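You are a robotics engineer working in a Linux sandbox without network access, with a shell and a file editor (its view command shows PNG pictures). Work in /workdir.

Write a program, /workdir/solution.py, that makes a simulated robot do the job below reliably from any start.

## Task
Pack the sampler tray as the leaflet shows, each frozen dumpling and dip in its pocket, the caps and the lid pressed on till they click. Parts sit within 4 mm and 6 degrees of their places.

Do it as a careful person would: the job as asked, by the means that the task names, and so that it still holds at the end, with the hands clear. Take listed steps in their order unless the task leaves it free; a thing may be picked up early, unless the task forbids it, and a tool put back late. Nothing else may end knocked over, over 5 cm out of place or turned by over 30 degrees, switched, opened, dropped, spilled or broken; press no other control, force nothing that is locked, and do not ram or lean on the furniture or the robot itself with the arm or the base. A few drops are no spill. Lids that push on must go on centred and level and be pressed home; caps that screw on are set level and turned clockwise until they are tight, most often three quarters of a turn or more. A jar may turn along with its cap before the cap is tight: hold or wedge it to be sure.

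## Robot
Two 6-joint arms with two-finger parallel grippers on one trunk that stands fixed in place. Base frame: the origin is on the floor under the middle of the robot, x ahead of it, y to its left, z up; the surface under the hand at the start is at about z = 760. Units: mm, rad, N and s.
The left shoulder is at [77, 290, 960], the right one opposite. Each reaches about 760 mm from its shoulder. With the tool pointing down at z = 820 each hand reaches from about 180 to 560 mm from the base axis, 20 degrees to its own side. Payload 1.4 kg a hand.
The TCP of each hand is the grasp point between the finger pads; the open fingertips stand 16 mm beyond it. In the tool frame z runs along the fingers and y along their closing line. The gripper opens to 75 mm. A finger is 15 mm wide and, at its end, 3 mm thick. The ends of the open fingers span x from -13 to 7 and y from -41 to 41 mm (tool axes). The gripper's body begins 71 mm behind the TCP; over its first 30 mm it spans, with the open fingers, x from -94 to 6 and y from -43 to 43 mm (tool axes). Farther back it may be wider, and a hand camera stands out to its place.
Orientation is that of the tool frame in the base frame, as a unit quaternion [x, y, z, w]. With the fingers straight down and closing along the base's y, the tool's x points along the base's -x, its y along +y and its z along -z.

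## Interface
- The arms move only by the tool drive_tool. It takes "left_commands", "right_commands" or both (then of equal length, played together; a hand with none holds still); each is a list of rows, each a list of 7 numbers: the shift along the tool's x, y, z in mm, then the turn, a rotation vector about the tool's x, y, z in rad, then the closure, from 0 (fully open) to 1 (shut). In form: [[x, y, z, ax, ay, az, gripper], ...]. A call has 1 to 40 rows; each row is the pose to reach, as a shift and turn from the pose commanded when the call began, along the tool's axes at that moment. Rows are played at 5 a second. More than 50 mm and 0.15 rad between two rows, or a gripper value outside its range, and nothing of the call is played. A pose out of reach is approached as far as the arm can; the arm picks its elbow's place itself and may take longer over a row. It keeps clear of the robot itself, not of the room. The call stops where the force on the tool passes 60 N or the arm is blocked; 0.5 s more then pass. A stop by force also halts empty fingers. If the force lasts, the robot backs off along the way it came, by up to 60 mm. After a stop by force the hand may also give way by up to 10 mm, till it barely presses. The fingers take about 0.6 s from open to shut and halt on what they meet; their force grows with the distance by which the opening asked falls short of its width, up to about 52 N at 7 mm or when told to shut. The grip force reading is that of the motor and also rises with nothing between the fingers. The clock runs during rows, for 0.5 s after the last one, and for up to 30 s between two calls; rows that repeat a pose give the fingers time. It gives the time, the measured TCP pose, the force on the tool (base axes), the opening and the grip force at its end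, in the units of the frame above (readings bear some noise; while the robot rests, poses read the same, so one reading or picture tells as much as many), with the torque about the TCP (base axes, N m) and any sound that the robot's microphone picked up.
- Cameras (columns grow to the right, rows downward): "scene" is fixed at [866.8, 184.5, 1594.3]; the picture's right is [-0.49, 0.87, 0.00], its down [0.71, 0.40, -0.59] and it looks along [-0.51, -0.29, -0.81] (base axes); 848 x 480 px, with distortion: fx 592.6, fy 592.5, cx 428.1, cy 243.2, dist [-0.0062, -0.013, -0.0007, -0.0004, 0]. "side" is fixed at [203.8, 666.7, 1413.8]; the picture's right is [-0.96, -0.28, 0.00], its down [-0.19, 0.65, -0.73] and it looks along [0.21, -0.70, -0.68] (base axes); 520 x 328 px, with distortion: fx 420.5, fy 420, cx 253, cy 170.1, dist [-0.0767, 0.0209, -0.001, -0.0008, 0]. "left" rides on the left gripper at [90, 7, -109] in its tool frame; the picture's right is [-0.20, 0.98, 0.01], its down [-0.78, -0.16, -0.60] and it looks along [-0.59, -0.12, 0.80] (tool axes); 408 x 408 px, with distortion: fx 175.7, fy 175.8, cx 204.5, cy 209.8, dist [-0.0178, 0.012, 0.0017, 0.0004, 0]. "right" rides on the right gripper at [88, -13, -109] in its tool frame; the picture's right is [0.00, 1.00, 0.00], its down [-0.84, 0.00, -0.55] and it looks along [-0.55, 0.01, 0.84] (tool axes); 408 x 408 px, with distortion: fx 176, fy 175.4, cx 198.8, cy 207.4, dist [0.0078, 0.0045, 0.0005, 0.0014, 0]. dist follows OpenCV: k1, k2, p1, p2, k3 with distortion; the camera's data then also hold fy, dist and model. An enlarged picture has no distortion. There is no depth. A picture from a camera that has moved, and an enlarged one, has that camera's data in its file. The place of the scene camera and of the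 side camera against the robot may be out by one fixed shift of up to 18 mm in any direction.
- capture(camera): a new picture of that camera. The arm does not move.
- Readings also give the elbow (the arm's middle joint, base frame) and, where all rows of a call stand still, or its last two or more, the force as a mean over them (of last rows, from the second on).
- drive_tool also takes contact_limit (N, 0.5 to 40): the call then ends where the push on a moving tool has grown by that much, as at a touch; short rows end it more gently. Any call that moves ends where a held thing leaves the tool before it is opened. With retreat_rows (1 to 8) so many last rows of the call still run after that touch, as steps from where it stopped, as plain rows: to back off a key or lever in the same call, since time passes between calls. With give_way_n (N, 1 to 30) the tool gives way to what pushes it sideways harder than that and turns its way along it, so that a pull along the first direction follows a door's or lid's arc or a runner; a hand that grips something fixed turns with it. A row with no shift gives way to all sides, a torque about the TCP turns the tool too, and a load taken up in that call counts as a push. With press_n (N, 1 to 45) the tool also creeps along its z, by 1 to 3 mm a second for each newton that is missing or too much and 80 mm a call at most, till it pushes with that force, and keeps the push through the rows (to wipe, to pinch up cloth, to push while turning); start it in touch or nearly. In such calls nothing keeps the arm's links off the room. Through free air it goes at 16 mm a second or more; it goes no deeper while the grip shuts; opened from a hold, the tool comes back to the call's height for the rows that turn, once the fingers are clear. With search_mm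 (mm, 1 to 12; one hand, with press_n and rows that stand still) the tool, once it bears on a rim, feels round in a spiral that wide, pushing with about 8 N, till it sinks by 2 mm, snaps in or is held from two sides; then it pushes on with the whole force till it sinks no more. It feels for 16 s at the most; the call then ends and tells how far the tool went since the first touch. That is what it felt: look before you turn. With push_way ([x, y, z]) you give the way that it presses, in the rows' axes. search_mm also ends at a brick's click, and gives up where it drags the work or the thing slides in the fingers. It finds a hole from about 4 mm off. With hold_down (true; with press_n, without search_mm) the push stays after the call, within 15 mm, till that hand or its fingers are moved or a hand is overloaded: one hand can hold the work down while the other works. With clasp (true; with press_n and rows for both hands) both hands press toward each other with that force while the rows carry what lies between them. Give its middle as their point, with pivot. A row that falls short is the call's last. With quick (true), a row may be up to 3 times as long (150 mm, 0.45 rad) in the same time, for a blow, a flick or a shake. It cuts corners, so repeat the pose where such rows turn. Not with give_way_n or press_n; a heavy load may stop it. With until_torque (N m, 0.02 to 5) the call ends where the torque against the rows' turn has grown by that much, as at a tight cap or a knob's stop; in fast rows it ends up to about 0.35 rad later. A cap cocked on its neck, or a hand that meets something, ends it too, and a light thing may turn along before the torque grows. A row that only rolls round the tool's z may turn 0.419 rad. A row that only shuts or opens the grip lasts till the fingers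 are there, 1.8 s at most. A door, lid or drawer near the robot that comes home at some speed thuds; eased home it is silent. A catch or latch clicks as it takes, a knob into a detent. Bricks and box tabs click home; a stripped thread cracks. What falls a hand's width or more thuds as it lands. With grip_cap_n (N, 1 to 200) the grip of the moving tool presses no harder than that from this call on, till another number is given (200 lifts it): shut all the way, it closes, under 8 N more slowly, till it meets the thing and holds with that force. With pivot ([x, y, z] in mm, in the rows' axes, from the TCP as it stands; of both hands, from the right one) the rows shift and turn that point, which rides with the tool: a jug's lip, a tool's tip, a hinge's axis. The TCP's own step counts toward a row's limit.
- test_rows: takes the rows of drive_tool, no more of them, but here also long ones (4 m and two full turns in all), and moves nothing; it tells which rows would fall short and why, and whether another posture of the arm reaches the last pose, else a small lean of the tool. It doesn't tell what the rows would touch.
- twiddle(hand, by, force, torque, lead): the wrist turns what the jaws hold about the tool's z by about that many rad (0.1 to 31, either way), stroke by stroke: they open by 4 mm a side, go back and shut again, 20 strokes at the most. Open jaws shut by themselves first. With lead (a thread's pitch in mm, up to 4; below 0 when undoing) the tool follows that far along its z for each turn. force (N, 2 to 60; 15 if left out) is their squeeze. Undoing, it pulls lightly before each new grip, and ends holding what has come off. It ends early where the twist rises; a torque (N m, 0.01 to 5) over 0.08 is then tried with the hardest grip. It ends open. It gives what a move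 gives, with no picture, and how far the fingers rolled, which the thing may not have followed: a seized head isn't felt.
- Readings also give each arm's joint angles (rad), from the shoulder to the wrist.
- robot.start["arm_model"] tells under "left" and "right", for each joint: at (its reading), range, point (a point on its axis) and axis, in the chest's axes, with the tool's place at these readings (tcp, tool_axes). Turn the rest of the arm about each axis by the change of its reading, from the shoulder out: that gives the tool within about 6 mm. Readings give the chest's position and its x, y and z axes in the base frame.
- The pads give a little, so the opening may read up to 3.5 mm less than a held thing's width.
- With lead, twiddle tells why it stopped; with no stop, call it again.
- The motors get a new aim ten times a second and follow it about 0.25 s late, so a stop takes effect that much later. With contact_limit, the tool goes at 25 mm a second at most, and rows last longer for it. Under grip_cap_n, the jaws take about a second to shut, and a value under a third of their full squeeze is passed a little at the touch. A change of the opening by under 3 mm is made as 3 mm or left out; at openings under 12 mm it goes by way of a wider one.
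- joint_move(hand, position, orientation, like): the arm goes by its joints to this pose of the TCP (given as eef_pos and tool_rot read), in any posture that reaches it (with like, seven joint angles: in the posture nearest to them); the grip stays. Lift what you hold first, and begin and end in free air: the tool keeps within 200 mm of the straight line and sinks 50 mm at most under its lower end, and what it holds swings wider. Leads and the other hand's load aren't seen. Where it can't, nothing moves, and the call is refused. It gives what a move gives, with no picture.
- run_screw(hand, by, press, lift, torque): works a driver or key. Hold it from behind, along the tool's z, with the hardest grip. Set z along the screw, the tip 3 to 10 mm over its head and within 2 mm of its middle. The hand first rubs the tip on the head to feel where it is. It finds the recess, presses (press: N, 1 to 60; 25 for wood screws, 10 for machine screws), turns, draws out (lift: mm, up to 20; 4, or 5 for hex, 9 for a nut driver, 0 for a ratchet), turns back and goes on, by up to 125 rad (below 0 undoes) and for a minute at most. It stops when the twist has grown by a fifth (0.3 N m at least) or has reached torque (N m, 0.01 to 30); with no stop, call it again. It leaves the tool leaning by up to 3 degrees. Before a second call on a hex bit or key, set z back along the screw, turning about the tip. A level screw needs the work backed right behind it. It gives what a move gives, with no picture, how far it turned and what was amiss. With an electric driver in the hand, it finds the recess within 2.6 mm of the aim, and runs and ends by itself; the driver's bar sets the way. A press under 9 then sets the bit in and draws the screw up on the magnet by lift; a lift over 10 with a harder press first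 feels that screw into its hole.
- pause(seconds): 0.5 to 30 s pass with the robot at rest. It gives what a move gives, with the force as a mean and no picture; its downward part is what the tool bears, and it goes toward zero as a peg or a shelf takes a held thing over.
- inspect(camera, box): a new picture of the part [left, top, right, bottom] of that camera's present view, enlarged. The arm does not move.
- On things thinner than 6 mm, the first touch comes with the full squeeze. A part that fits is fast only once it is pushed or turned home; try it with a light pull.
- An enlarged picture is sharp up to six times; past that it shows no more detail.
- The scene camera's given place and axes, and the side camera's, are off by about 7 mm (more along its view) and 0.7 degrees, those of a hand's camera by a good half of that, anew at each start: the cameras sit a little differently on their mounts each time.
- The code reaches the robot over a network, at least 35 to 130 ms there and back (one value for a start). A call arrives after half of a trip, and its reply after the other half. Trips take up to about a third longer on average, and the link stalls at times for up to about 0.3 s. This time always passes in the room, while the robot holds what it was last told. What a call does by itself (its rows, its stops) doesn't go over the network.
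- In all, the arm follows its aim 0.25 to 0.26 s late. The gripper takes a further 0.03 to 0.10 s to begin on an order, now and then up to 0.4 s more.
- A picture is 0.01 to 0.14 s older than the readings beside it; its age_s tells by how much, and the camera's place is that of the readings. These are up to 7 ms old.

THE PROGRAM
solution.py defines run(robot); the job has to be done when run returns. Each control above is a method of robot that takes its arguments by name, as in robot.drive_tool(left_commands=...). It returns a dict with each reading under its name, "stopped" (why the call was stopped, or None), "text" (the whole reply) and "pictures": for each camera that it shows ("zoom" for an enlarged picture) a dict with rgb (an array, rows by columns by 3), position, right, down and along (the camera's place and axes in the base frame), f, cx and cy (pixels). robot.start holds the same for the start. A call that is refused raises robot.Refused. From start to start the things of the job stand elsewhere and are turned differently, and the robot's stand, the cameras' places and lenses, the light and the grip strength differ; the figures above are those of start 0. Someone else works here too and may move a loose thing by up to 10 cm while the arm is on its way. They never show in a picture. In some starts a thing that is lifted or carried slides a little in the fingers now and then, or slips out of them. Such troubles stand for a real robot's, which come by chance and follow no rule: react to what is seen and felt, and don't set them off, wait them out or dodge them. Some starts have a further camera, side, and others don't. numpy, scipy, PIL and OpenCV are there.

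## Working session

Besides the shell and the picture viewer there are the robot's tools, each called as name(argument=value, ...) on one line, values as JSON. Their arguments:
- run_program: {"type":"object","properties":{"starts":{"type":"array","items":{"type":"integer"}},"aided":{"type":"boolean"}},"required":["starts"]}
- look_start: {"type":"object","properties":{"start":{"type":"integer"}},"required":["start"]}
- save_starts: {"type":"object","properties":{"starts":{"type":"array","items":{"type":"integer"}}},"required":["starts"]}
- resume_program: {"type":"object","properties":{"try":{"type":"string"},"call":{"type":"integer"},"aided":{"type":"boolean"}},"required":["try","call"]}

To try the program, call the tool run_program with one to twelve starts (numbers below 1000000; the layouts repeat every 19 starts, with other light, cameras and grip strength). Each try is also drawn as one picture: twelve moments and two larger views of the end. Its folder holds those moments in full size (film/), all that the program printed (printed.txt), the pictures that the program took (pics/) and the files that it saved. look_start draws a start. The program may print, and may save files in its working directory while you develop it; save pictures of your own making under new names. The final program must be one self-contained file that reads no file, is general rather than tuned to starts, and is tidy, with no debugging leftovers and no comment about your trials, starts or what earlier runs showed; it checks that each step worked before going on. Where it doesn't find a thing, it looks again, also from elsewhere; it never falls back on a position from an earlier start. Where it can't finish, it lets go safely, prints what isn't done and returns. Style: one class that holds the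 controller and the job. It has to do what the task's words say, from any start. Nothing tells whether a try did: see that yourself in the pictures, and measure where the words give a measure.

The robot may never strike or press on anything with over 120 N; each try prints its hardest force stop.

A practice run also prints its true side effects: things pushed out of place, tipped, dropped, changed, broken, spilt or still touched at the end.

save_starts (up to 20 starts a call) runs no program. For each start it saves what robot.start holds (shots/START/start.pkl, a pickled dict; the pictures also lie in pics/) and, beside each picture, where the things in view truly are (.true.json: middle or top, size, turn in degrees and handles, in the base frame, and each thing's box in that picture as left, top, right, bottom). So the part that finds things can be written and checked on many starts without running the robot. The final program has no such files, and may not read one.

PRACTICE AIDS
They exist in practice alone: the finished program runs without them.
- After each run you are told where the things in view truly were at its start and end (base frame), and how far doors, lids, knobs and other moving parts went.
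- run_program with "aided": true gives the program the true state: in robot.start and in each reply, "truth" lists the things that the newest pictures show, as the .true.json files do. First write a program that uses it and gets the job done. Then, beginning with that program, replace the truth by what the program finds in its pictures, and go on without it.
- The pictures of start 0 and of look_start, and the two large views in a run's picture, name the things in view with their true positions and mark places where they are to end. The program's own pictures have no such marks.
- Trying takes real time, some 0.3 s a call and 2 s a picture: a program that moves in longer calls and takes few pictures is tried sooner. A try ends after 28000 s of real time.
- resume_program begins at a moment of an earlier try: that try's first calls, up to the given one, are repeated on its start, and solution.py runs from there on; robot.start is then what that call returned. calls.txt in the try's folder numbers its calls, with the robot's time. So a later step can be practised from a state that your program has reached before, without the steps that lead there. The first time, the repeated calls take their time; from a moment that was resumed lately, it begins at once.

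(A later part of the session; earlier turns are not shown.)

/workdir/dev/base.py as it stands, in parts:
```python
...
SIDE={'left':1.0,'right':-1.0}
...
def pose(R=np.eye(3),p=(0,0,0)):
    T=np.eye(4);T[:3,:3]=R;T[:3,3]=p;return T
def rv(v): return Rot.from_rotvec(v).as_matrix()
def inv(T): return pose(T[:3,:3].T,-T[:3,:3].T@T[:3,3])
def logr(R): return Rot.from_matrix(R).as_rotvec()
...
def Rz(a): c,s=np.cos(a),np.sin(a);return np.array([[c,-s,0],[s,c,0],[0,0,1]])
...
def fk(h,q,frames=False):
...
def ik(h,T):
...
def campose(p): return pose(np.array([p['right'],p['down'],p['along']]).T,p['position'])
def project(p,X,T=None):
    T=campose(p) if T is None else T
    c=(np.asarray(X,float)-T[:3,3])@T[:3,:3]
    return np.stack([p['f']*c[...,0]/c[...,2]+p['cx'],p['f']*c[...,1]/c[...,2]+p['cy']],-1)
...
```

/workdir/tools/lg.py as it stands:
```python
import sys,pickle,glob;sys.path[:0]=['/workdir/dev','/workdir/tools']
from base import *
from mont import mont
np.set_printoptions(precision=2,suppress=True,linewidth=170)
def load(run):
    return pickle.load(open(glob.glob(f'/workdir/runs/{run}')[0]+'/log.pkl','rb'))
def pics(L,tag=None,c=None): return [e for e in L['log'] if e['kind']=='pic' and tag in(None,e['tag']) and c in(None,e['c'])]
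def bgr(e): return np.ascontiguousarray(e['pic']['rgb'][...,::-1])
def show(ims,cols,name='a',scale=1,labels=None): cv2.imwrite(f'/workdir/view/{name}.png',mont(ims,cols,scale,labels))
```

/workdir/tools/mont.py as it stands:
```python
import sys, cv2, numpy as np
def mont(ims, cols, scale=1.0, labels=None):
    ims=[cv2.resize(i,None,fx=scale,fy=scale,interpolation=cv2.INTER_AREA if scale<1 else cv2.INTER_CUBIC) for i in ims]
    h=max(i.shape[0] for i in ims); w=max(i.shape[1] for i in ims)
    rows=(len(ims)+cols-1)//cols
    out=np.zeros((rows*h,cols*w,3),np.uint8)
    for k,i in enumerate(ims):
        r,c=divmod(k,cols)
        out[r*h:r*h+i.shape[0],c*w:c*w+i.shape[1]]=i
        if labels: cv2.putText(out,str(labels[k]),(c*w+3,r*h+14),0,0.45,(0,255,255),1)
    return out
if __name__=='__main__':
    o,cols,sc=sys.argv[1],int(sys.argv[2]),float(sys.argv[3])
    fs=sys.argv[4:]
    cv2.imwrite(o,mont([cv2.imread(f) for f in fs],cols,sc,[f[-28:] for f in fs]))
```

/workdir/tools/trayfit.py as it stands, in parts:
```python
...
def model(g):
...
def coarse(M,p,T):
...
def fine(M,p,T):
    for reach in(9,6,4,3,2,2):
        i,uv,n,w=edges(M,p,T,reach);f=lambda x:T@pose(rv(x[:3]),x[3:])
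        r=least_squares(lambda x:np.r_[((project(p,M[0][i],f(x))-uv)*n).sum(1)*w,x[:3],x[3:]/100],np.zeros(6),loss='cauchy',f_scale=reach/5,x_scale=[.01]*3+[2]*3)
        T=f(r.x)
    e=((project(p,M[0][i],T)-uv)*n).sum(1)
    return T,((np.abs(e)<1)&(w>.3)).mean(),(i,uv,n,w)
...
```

View /workdir/view/a.png

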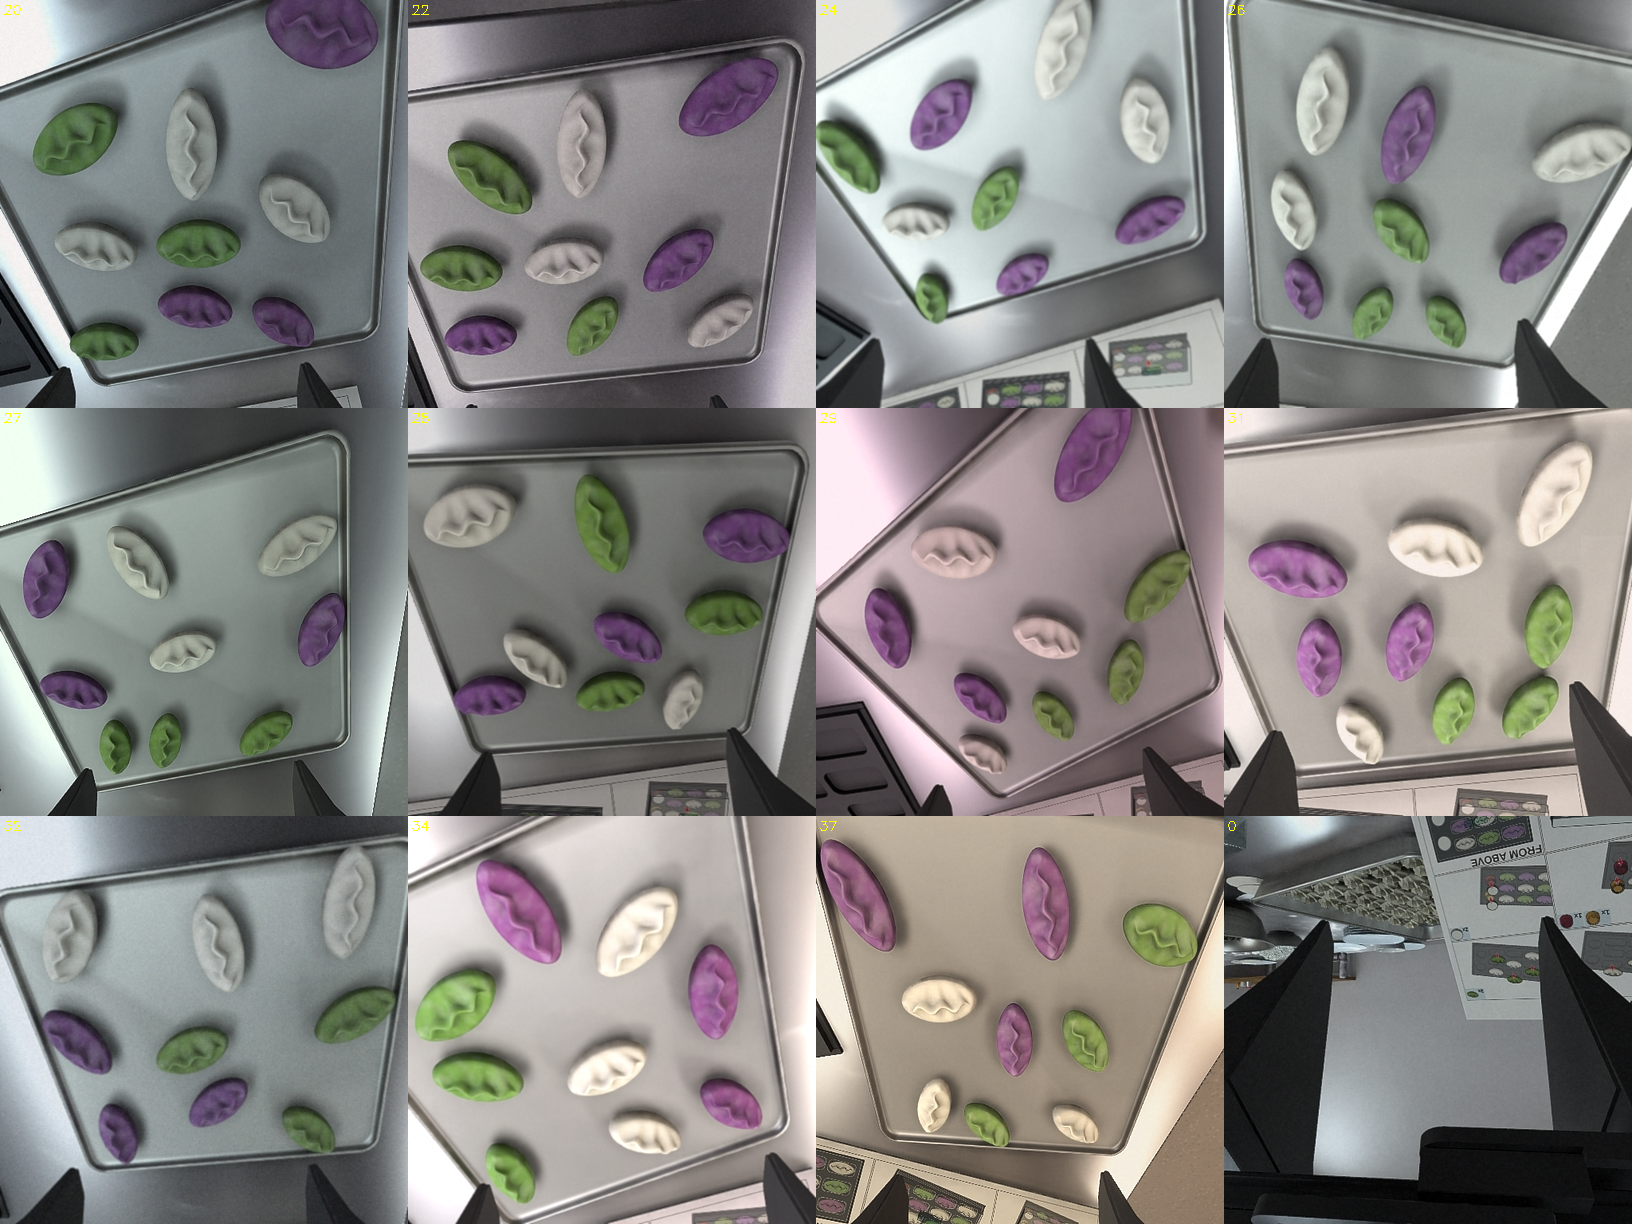

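View /workdir/view/b.png

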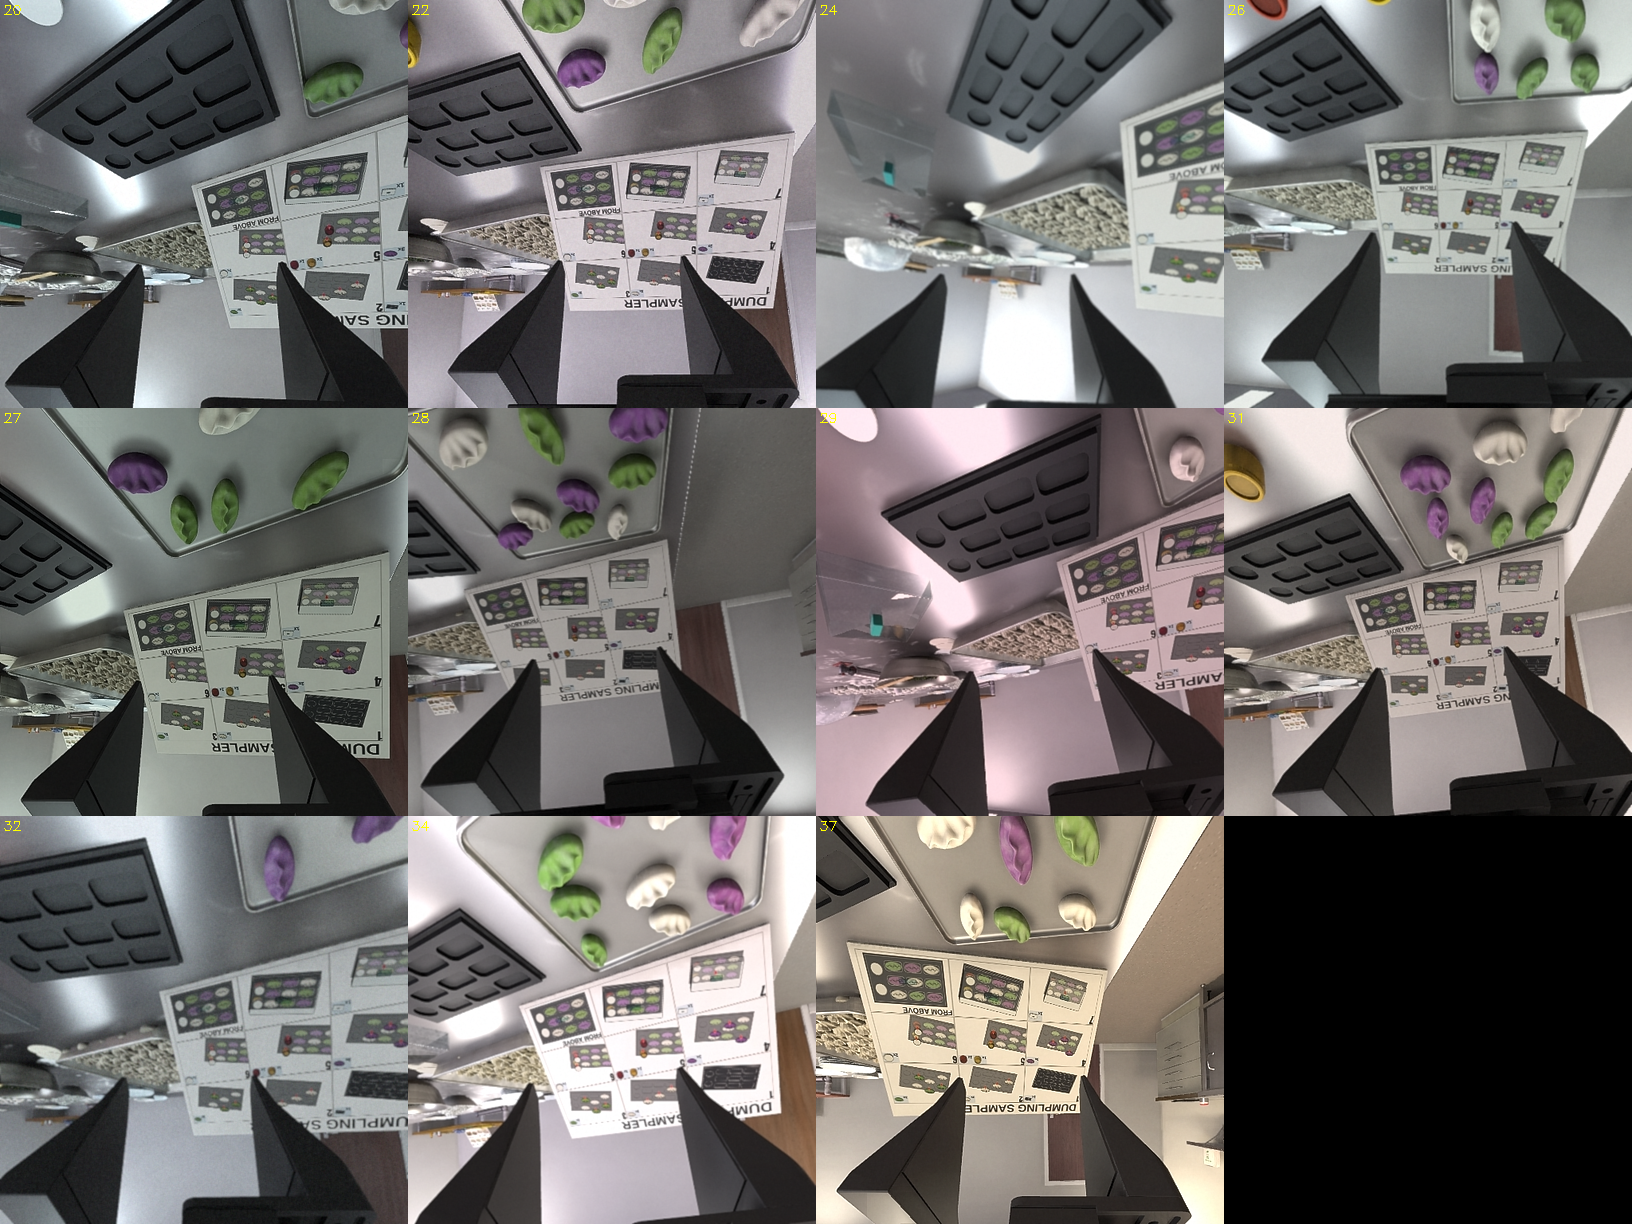

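```bash
cd /workdir
cat > tools/trayfit2.py <<'E'
from trayfit import *
G1=dict(L=121.1,W=70.3,pl=27.7,pw=14.85,pr=8.85,x0=-85.05,dx=61.47,dy=43.9,rx=93.55,ry=31.2,rr=17.55,depth=6.5,ledge=7.3,OL=125.5,OW=74.8,H=11.7)
for run in sys.argv[1:]:
    L=load(run);tr=[t for t in L['start']['truth'] if 'black' in t['name']][0]
    k=tr['size'][0]/251;g={a:b*k for a,b in G1.items()}
    W=pose(Rz(np.radians(tr['yaw'])),np.array(tr['centre'])+[0,0,5.85*k])
    P=[e for e in pics(L) if e['c'] in SIDE and e['tag'] in('tray','leaf')];M=model(g);out=[]
    for e in P:
        try: e['T'],s=coarse(M,e['pic'],inv(W)@campose(e['pic']));e['T'],e['in'],(i,uv,n,w)=fine(M,e['pic'],e['T'])
        except Exception as x: e['in']=0;continue
        f=lambda x:((project(e['pic'],M[0][i],e['T']@pose(rv(x[:3]),x[3:]))-uv)*n).sum(1)*w
        J=np.array([(f(d*1e-5)-f(d*0))/1e-5 for d in np.eye(6)]).T
        h=e['c'];R=pose(Rot.from_quat(e['r'][h+'_tool_rot']).as_matrix(),e['r'][h+'_eef_pos']);C=campose(e['pic'])
        if e['in']>.7: out.append(dict(h=h,q=np.delete(e['r'][h+'_joint angles'],2),tool=R,cam=C,rel=e['T'],W=W,k=k,info=J.T@J,tag=e['tag']))
    print(run,[round(float(e['in']),2) for e in P])
    pickle.dump(out,open(f'/workdir/runs/{run}/fit.pkl','wb'))
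E
export OMP_NUM_THREADS=1; (python3 tools/trayfit2.py 006_start{20,22,24,26,27,28} & python3 tools/trayfit2.py 006_start{29,31,32,34,37}; wait)
cat > tools/kinfit2.py <<'E'
from lg import *
from scipy.optimize import least_squares
def grav(h,q):
    T,F=fk(h,q,True)
    ms=[(1,[0,0,132],1.4),(2,[130,0,50],1.0),(3,[0,0,-50],.45),(4,[0,0,-10],.4),(5,[0,0,-80],.6)]
    ax=[F[0][:3,2],F[1][:3,1],F[2][:3,1],F[3][:3,1],F[4][:3,0]*SIDE[h],F[5][:3,2]*SIDE[h]]
    return np.array([sum(m*9.81e-3*np.cross((F[l]@[*c,1])[:3]-F[j][:3,3],[0,0,-1])@ax[j] for l,c,m in ms if l>=j) for j in range(6)])
def rd(r,h): return pose(Rot.from_quat(r[h+'_tool_rot']).as_matrix(),r[h+'_eef_pos'])
def prep(L):
    M={}
    for h in SIDE:
        S=[inv(rd(e['r'],h))@campose(e['pic']) for e in pics(L,c=h)]
        M[h]=pose(Rot.from_matrix([s[:3,:3] for s in S]).mean().as_matrix(),np.median([s[:3,3] for s in S],0))
        way=np.zeros(6);q0=np.delete(L['start'][h+'_joint angles'],2)
        for e in L['log']:
            if e['kind']=='move' and e['h']==h:
                q=np.delete(e['r'][h+'_joint angles'],2);way=np.clip(way+(q-q0)/.0025,-1,1);q0=q
            if e['kind']=='pic' and e['c']==h:
                e['qq']=ik(h,campose(e['pic'])@inv(M[h]));e['tau']=grav(h,e['qq']);e['way']=way
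    return M
D2=np.radians
SG=np.r_[D2([.4]*3),[3]*3,D2([1,1,1,2.5,2.5,2.5]),D2([1e-3,.1,.15,1,1,1e-3]),D2([.2]*6),D2([1e-3,1e-3,1e-3,.2,.2,1e-3])]
def toolpose(h,e,x): return fk(h,e['qq']+x[6:12]+x[12:18]*e['tau']+x[18:24]*e['way']+x[24:30]*np.tanh(e['tau']/.05))
if __name__=='__main__':
  for run in sys.argv[1:]:
    D=pickle.load(open(f'/workdir/runs/{run}/fit.pkl','rb'));L=load(run);M=prep(L)
    for d in D:
        e=[e for e in pics(L,c=d['h']) if np.allclose(campose(e['pic']),d['cam'])][0];d.update(qq=e['qq'],tau=e['tau'],way=e['way'])
        d['S']=np.linalg.cholesky(np.linalg.inv(np.linalg.inv(d['info'])*1.0+np.diag(np.r_[D2([.05]*3),[.3]*3]**2))).T
    sg=np.r_[SG,SG,.3,.3,.3,D2(.3),.002]
    def res(y,raw=False):
        X=y*sg;o=[]
        for d in D:
            x=X[:30] if d['h']=='left' else X[30:60];R=d['rel'].copy();R[:3,3]*=1+X[64]
            W=pose(d['W'][:3,:3]@Rz(X[63]),d['W'][:3,3]+X[60:63])
            T=toolpose(d['h'],d,x);m=M[d['h']]@pose(rv(x[:3]),M[d['h']][:3,:3].T@x[3:6]);E=inv(W@R)@T@m
            o.append(np.r_[(W@R@inv(m))[:3,3]-T[:3,3],np.degrees(logr(E[:3,:3]))] if raw else d['S']@np.r_[logr(E[:3,:3]),E[:3,3]])
        return np.array(o) if raw else np.r_[np.ravel(o),y]
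    r=least_squares(res,np.zeros(65),max_nfev=5);X=r.x*sg;sd=np.sqrt(np.diag(np.linalg.inv(r.jac.T@r.jac)))*sg
    print(run,len(D),np.sqrt((res(r.x,True)**2).mean(0)),'chi',round(np.sqrt(2*r.cost/len(D)/6),2),X[60:63],np.degrees(X[63]).round(2),X[64].round(4),'sd mount',sd[3:6])
    for x in(X[:30],X[30:60]): print('   m',np.degrees(x[:3]).round(1),x[3:6].round(1),'o',np.degrees(x[6:12]).round(1),'g',np.degrees(x[13:17]),'b',np.degrees(x[18:24]),'t',np.degrees(x[27:29]))
    pickle.dump(dict(X=X,M=M,W=pose(D[0]['W'][:3,:3]@Rz(X[63]),D[0]['W'][:3,3]+X[60:63]),k=D[0]['k']*(1+X[64])),open(f'/workdir/runs/{run}/cal.pkl','wb'))
E
(python3 tools/kinfit2.py 006_start{20,22,24,26,27,28} >/tmp/a & python3 tools/kinfit2.py 006_start{29,31,32,34,37} >/tmp/b; wait); cat /tmp/a /tmp/b | tr -s ' '
```

```text
006_start29 [0.99, 0.96, 0.51, 0.8, 0.94, 0.94, 0.74, 0.96, 0.92, 0.49, 0.77, 0.93, 0.95, 0.75, 0.88, 0.87, 0.97, 0.92, 0.71, 0.85, 0.46, 0.88]
006_start31 [0.97, 0.77, 0.95, 0.95, 0.84, 0.74, 0.78, 0.79, 0.84, 0.88, 0.72, 1.0, 0.88, 0.61, 0.82, 0.95, 0.66, 0.66, 0.74, 0.64, 0.69, 0.7]
006_start32 [0.99, 0.79, 0.77, 0.81, 0.85, 0.83, 0.89, 0.85, 0.87, 0.63, 0.76, 0.97, 0.8, 0.99, 0.83, 0.91, 0.86, 0.91, 0.83, 0.68, 0.75, 0.78]
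006_start34 [0.73, 0.19, 0.65, 0.36, 0.83, 0.85, 0.24, 0.17, 0.28, 0.13, 0.25, 0.98, 0.93, 0.83, 0.76, 0.86, 0.79, 0.88, 0.88, 0.84, 0.78, 0.91]
006_start37 [1.0, 0.65, 0.93, 0.95, 0.81, 0.88, 0.93, 0.88, 0.95, 0.88, 0.84, 1.0, 0.9, 0.94, 0.96, 0.95, 0.96, 0.94, 0.92, 0.95, 0.97, 0.98]
006_start20 [1.0, 0.96, 0.92, 0.87, 0.86, 0.99, 0.99, 0.96, 0.95, 0.9, 0.76, 0.98, 0.84, 0.78, 0.81, 0.82, 0.63, 0.69, 0.92, 0.74, 0.83, 0.71]
006_start22 [0.98, 0.91, 0.9, 0.92, 0.8, 0.81, 0.78, 0.97, 0.84, 0.19, 0.84, 0.52, 0.96, 0.85, 0.94, 0.35, 0.86, 0.94, 0.88, 0.84, 0.39, 0.84]
006_start24 [0.99, 0.26, 0.9, 0.3, 0.93, 0.93, 0.17, 0.87, 0.57, 0.12, 0.94, 0.41, 0.94, 0.93, 0.94, 0.92, 0.63, 0.98, 0.87, 0.92, 0.84, 0.97]
006_start26 [0.96, 0.76, 0.35, 0.9, 0.81, 0.45, 0.93, 0.58, 0.89, 0.61, 0.63, 0.98, 0.95, 0.95, 0.91, 0.98, 0.91, 0.83, 0.81, 0.89, 0.82, 0.93]
006_start27 [0.5, 0.3, 0.17, 0.86, 0.24, 0.86, 0.35, 0.13, 0.1, 0.17, 0.18, 0.98, 0.83, 0.62, 0.91, 0.9, 0.89, 0.86, 0.76, 0.77, 0.77, 0.78]
006_start28 [0.94, 0.63, 0.53, 0.94, 0.72, 0.8, 0.64, 0.54, 0.84, 0.9, 0.81, 0.73, 0.98, 0.32, 0.84, 0.7, 0.91, 0.84, 0.46, 0.45, 0.76, 0.78]
006_start20 20 [0.37 0.48 0.72 0.13 0.11 0.05] chi 1.04 [-0.41 -0.33 -0.06] -0.09 -0.0032 sd mount [0.49 0.87 0.84]
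 m [-0.5 0.1 0.1] [-6.1 0.4 -1.1] o [ 0.2 -0.1 0.2 0.3 0.5 -2.4] g [ 0.04 -0.09 0.53 0.83] b [-0.17 -0.04 0. -0.03 -0.07 -0.1 ] t [0. 0.04]
 m [-0.4 -0.2 -0.4] [-6.1 2.6 0.7] o [-0.4 0.9 -0.7 0.7 -0.3 -4.1] g [ 0.02 -0.03 0.61 -0.92] b [-0.24 -0.09 -0.01 -0.03 -0.11 -0.12] t [0.06 0.28]
006_start22 18 [0.71 0.88 1.15 0.24 0.11 0.14] chi 1.87 [-1.87 0.08 -0.19] 0.44 0.0054 sd mount [0.44 0.9 0.85]
 m [-0.1 0.1 -0. ] [ 3.1 0.9 -3. ] o [ 0. 0.2 -0.8 2.7 1.6 2.7] g [ 0.06 -0.02 0.37 -0.77] b [-0.21 -0.01 0.12 -0.04 -0.14 -0.08] t [0.15 0.12]
 m [-0.1 -0.1 -0.1] [-3.5 -1.9 -6.3] o [-0.8 3.3 -2.5 3.9 -0.2 -4.3] g [-0.07 -0.06 0.36 -0.66] b [-0.23 0.07 0.05 0.01 0.04 -0.08] t [ 0.8 -0.16]
006_start24 15 [1.42 1.09 1.51 0.28 0.21 0.24] chi 2.2 [1.34 0.24 0.18] -0.0 -0.006 sd mount [0.56 0.96 1. ]
 m [-0.9 0.4 -0.2] [ 4.8 6.6 -0.1] o [ 0.7 -4.5 2.3 -3.5 1.5 7.5] g [ 0.22 0.1 -0.72 2.35] b [-0.27 0.04 0.01 -0.24 0.05 0.22] t [-0.02 0.01]
 m [-0.6 0. -0.2] [ 2.3 4.4 -1.3] o [ 0.8 -2.6 2.3 -3.8 0.5 0.7] g [ 0.12 0.04 -0.47 0.4 ] b [-0.14 -0.29 -0.31 -0.01 -0.02 -0.05] t [-0.02 0.19]
006_start26 17 [1.22 1.57 1.43 0.25 0.24 0.18] chi 2.8 [2.22 0.44 0.38] 0.35 -0.0076 sd mount [0.67 1.02 1.02]
 m [-0.1 -0. -0.2] [ 3.3 2.7 -2.7] o [-0.9 0.5 1.1 -1.4 -2.2 3. ] g [-0.02 -0. -0.09 0.48] b [-0.18 0.04 -0.05 -0.06 0.07 0.05] t [-0.01 0.05]
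 m [ 0. -0.3 -0.4] [1.8 1.8 0.2] o [ 1.1 -4.1 2.5 -4.3 1.2 -0.3] g [ 0.2 -0.02 0.32 1.74] b [-0.03 -0.18 -0.18 -0.07 -0.06 0.06] t [ 0.14 -0.08]
006_start27 12 [0.6 0.6 0.43 0.13 0.08 0.11] chi 1.2 [-0.85 -0.23 -0.21] -0.06 -0.0016 sd mount [0.96 0.98 2.53]
 m [-0.2 -0.2 -0.2] [ 2.4 0.2 -3.7] o [-1.8 0.4 -0.6 5.3 -0.3 2.2] g [ 0.04 -0.07 -0.18 -0.15] b [-0.07 0.02 0.02 0.03 -0. 0.01] t [-0.02 0. ]
 m [ 0.1 -0. -0.1] [-2.5 0.4 -1. ] o [ 0.9 1.2 -1.6 1.4 2.9 -1.4] g [-0.03 0.08 0.33 -0.6 ] b [-0.2 -0.06 -0. 0.01 -0.14 -0.09] t [0.32 0.02]
006_start28 15 [6.8 3.57 3.33 0.4 0.68 0.51] chi 4.62 [-0.46 -0.36 -0.09] 0.66 0.0023 sd mount [0.47 0.9 1.48]
 m [-0.6 0.2 0.2] [ 2.6 -1.5 -4. ] o [ 0.7 -0.4 0.7 -0.8 1.5 -1. ] g [ 0.02 0.12 -0.05 1.07] b [-0.13 -0.24 -0.18 -0.05 -0.06 -0.14] t [-0. 0.05]
 m [0.8 0.3 0.6] [-8.2 -5.4 13.3] o [-1.4 2.1 -1.5 5.2 -0.5 4. ] g [-0.09 -0.47 -1.53 2.51] b [ 0.46 -0.12 -0.24 -0.04 0.51 0.32] t [ 0.83 -0.8 ]
006_start29 19 [0.29 0.26 0.48 0.07 0.07 0.06] chi 0.82 [-0.06 0.04 0.01] -0.07 -0.0001 sd mount [0.41 0.84 0.95]
 m [-0.4 0.3 0.1] [-3.9 -0.4 3.8] o [ 0. -0. 0.6 0.5 0.3 1.9] g [ 0.03 -0.15 0.67 0.01] b [-0.13 -0.02 -0.01 -0.03 -0.16 -0.06] t [0.05 0.06]
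 m [-0.3 0.1 -0. ] [-5.9 2.6 0.8] o [ 0.4 -0.1 0.2 -0.1 0.9 -1.3] g [ 0.04 -0.03 0.15 -0.34] b [-0.19 -0.05 -0.09 -0.1 -0.15 -0.15] t [-0. 0.06]
006_start31 16 [0.44 0.67 1.13 0.16 0.16 0.13] chi 1.46 [-1.06 0.27 -0.19] 0.4 0.003 sd mount [0.36 0.85 0.89]
 m [-0.1 0.2 0.1] [-5. 0.1 -0.8] o [-0.4 0.5 -0.6 1.2 -0.2 0.4] g [ 0.04 0.04 0.12 -0.35] b [-0.13 -0.12 -0.12 -0.13 -0.04 -0.09] t [-0.12 0.07]
 m [-0.2 0. -0.1] [-4.5 1.3 -1.1] o [-0.5 2.8 -1.9 2.8 -0.6 -3.3] g [-0.06 -0.03 0.61 1.36] b [-0.4 0.07 0.27 0.25 0.01 -0.23] t [ 0.12 -0.41]
006_start32 20 [0.62 0.99 1.15 0.19 0.19 0.17] chi 1.8 [1.34 1.06 0.27] 0.51 -0.0025 sd mount [0.34 0.83 0.89]
 m [-0.3 0.1 0. ] [-4.4 1.1 -1.5] o [-1. 0.7 0.3 0.8 -1.1 -1.7] g [-0.01 -0.12 0.64 0.06] b [-0.15 0.03 -0.04 -0.09 -0.08 -0.1 ] t [0.23 0.14]
 m [-0.6 -0.1 0. ] [ 6.4 -2.8 -1.2] o [ 1.2 -3.8 2.2 -2.9 0.8 1.4] g [ 0.21 -0.02 0.35 0.76] b [-0.09 -0.19 -0.2 -0.17 0.02 0.1 ] t [-0.01 0.28]
006_start34 14 [2.89 1.75 1.07 0.18 0.35 0.31] chi 2.1 [-0.83 -0.13 -0.23] -0.46 0.0024 sd mount [1.79 2.32 2.43]
 m [1.4 0.2 0.1] [ 0.6 2.6 18.4] o [ 0.2 2.4 -2.9 6.7 3.5 1.2] g [-0.09 -0.42 -1.75 -2.19] b [-0.17 -0.34 -0.28 -0.04 -0.16 0.32] t [ 0.04 -1.09]
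 m [-0. -0. -0.1] [-3.4 3.6 1.2] o [-0.7 0.5 -0.4 1.2 -0.4 0.7] g [ 0.04 -0.08 0.57 -2.05] b [-0.15 -0.08 0.07 0.08 -0.13 -0.08] t [0.27 0.05]
006_start37 21 [1.12 0.56 1.43 0.12 0.13 0.17] chi 1.18 [ 0.02 0.45 -0.04] 0.04 -0.0003 sd mount [0.41 0.87 0.87]
 m [-0.1 0.2 -0. ] [0.5 2.3 3.2] o [ 0.7 -0.6 1.3 -1. 2.1 1.2] g [ 0.06 -0.11 0.55 0.13] b [-0.18 -0.03 -0.01 -0.01 -0.25 -0.03] t [ 0.13 -0.15]
 m [-0.3 0.2 0.2] [ 2.8 -1.8 4.7] o [-0. -0.6 0.4 -0.7 0.1 1.4] g [ 0.05 0.03 0.21 -0.09] b [-0.19 -0.04 -0.03 -0.05 -0.09 -0.05] t [0.09 0.06]
```

```bash
cd /workdir && ls && cat dev/base.py
```

```text
dev
leaflet_rect.png
pics
runs
shots
solution.py
start0
tools
view
import numpy as np, cv2, pickle
from scipy.spatial.transform import Rotation as Rot
SIDE={'left':1.0,'right':-1.0}
LO=np.array([-2.58309,-1.53589,0.03491,-1.53589,0.03491,-2.05949]);HI=np.array([3.01942,2.05949,3.05433,1.53589,3.10669,2.05949])
def pose(R=np.eye(3),p=(0,0,0)):
    T=np.eye(4);T[:3,:3]=R;T[:3,3]=p;return T
def rv(v): return Rot.from_rotvec(v).as_matrix()
def inv(T): return pose(T[:3,:3].T,-T[:3,:3].T@T[:3,3])
def logr(R): return Rot.from_matrix(R).as_rotvec()
def Rx(a): c,s=np.cos(a),np.sin(a);return np.array([[1,0,0],[0,c,-s],[0,s,c]])
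def Ry(a): c,s=np.cos(a),np.sin(a);return np.array([[c,0,s],[0,1,0],[-s,0,c]])
def Rz(a): c,s=np.cos(a),np.sin(a);return np.array([[c,-s,0],[s,c,0],[0,0,1]])
DOWN=np.diag([-1.,1,-1])
def fk(h,q,frames=False):
    s=SIDE[h]
    F=[pose(Rz(-s*q[0]),(60,300*s,960))]
    F.append(F[-1]@pose(Ry(q[1]),(20,0,0)))
    F.append(F[-1]@pose(Ry(q[2]-np.pi/2),(0,0,264)))
    F.append(F[-1]@pose(Ry(q[3]-np.pi/2),(245,0,60)))
    F.append(F[-1]@pose(Rx(s*(q[4]-np.pi/2)),(0,0,-74.04)))
    F.append(F[-1]@pose(Rz(s*q[5]),(0,0,0)))
    T=F[-1]@pose(DOWN,(-43.96,0,-166.3))
    return (T,F) if frames else T
def ik(h,T):
    s=SIDE[h];R=T[:3,:3]@DOWN
    W=T[:3,3]-R@np.array([-43.96,0,-166.3])-np.array([60,300*s,960])
    a=np.arctan2(W[1],W[0]);M=Rz(-a)@R
    pitch=np.arctan2(M[0,2],M[2,2]);side=np.arcsin(-M[1,2]);roll=np.arctan2(M[1,0],M[1,1])
    r=np.hypot(W[0],W[1])-20+74.04*np.sin(pitch);z=W[2]+74.04*np.cos(pitch)
    L=np.hypot(245,60);c=(r*r+z*z-264**2-L*L)/(2*264*L)
    if abs(c)>1: return None
    b=np.arccos(c);q2=np.arctan2(r,z)-np.arctan2(L*np.sin(b),264+L*c);q3=b+np.arctan2(60,245)
    return np.array([-s*a,q2,q3,pitch-q2-q3+np.pi,np.pi/2+s*side,s*roll])
def ok(h,T,m=0.05,bend=0.3):
    q=ik(h,T)
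    return q is not None and (q>LO+m).all() and (q<HI-m).all() and q[2]>0.24+bend
def tool(p,yaw,pitch=0,lean=0):
    """yaw: heading the camera looks along; pitch>0 tips the fingers that way."""
    return pose(Rz(yaw)@Rx(lean)@Ry(-pitch)@DOWN,p)
def campose(p): return pose(np.array([p['right'],p['down'],p['along']]).T,p['position'])
def project(p,X,T=None):
    T=campose(p) if T is None else T
    c=(np.asarray(X,float)-T[:3,3])@T[:3,:3]
    return np.stack([p['f']*c[...,0]/c[...,2]+p['cx'],p['f']*c[...,1]/c[...,2]+p['cy']],-1)
class Base:
    def __init__(s,robot):
        s.robot=robot;s.r=robot.start;s.log=[]
        s.cmd={h:s.read(h) for h in SIDE};s.grip={h:0.0 for h in SIDE}
        s.cam=robot.start['pictures']
        s.mount={h:inv(s.read(h))@campose(s.cam[h]) for h in SIDE}
        s.truth=robot.start.get('truth')
    def read(s,h): return pose(Rot.from_quat(s.r[h+'_tool_rot']).as_matrix(),s.r[h+'_eef_pos'])
    def q(s,h): return np.delete(s.r[h+'_joint angles'],2)
    def drive(s,h,poses,grip=None,**kw):
        if grip is not None: s.grip[h]=grip
        for i in range(0,len(poses),40):
            rows=[]
            for T in poses[i:i+40]:
                D=inv(s.cmd[h])@T;rows.append([*map(float,D[:3,3]),*map(float,logr(D[:3,:3])),float(s.grip[h])])
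            s.r=s.robot.drive_tool(**{h+'_commands':rows},**kw);s.cmd[h]=T
            s.log.append(dict(kind='move',h=h,cmd=T,r={k:v for k,v in s.r.items() if k!='pictures'}))
            if s.r['stopped']: print('STOPPED',s.r['stopped']);s.cmd[h]=s.read(h);break
        return s.r
    def line(s,h,T,step=35,turn=0.12,joint=False):
        A=s.cmd[h];w=logr(A[:3,:3].T@T[:3,:3]);d=T[:3,3]-A[:3,3]
        n=max(1,int(np.ceil(max(np.linalg.norm(d)/step,np.linalg.norm(w)/turn))))
        if joint:
            qa,qb=ik(h,A),ik(h,T)
            if qa is None: qa=s.q(h)
            while True:
                P=[A]+[fk(h,qa+(qb-qa)*k/n) for k in range(1,n+1)]
                if n>100 or all(np.linalg.norm(a[:3,3]-b[:3,3])<step*1.1 and np.linalg.norm(logr(a[:3,:3].T@b[:3,:3]))<turn*1.1 for a,b in zip(P,P[1:])): return P[1:]
                n+=1
        return [pose(A[:3,:3]@rv(w*k/n),A[:3,3]+d*k/n) for k in range(1,n+1)]
    def go(s,h,T,**kw): return s.drive(h,s.line(h,T,joint=True),**kw)
    def zoom(s,c,X,margin=0,tag=None):
        p=s.cam[c];T=s.read(c)@s.mount[c] if c in SIDE else None
        uv=project(p,X,T);H,W=p['rgb'].shape[:2]
        a=np.clip(uv.min(0)-margin,0,[W-20,H-20]);b=np.clip(uv.max(0)+margin,a+19,[W,H])
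        return s.box(c,[*a,*b],tag)
    def box(s,c,box,tag=None):
        r=s.robot.inspect(camera=c,box=[int(v) for v in box]);z=r['pictures']['zoom']
        s.log.append(dict(kind='pic',c=c,pic=z,tag=tag,truth=r.get('truth'),r={k:v for k,v in s.r.items() if k not in('pictures','truth')}))
        return z
    def thing(s,name): return [t for t in s.truth if name in t['name']]
    def save(s): pickle.dump(dict(log=s.log,start=s.robot.start),open('log.pkl','wb'))
```

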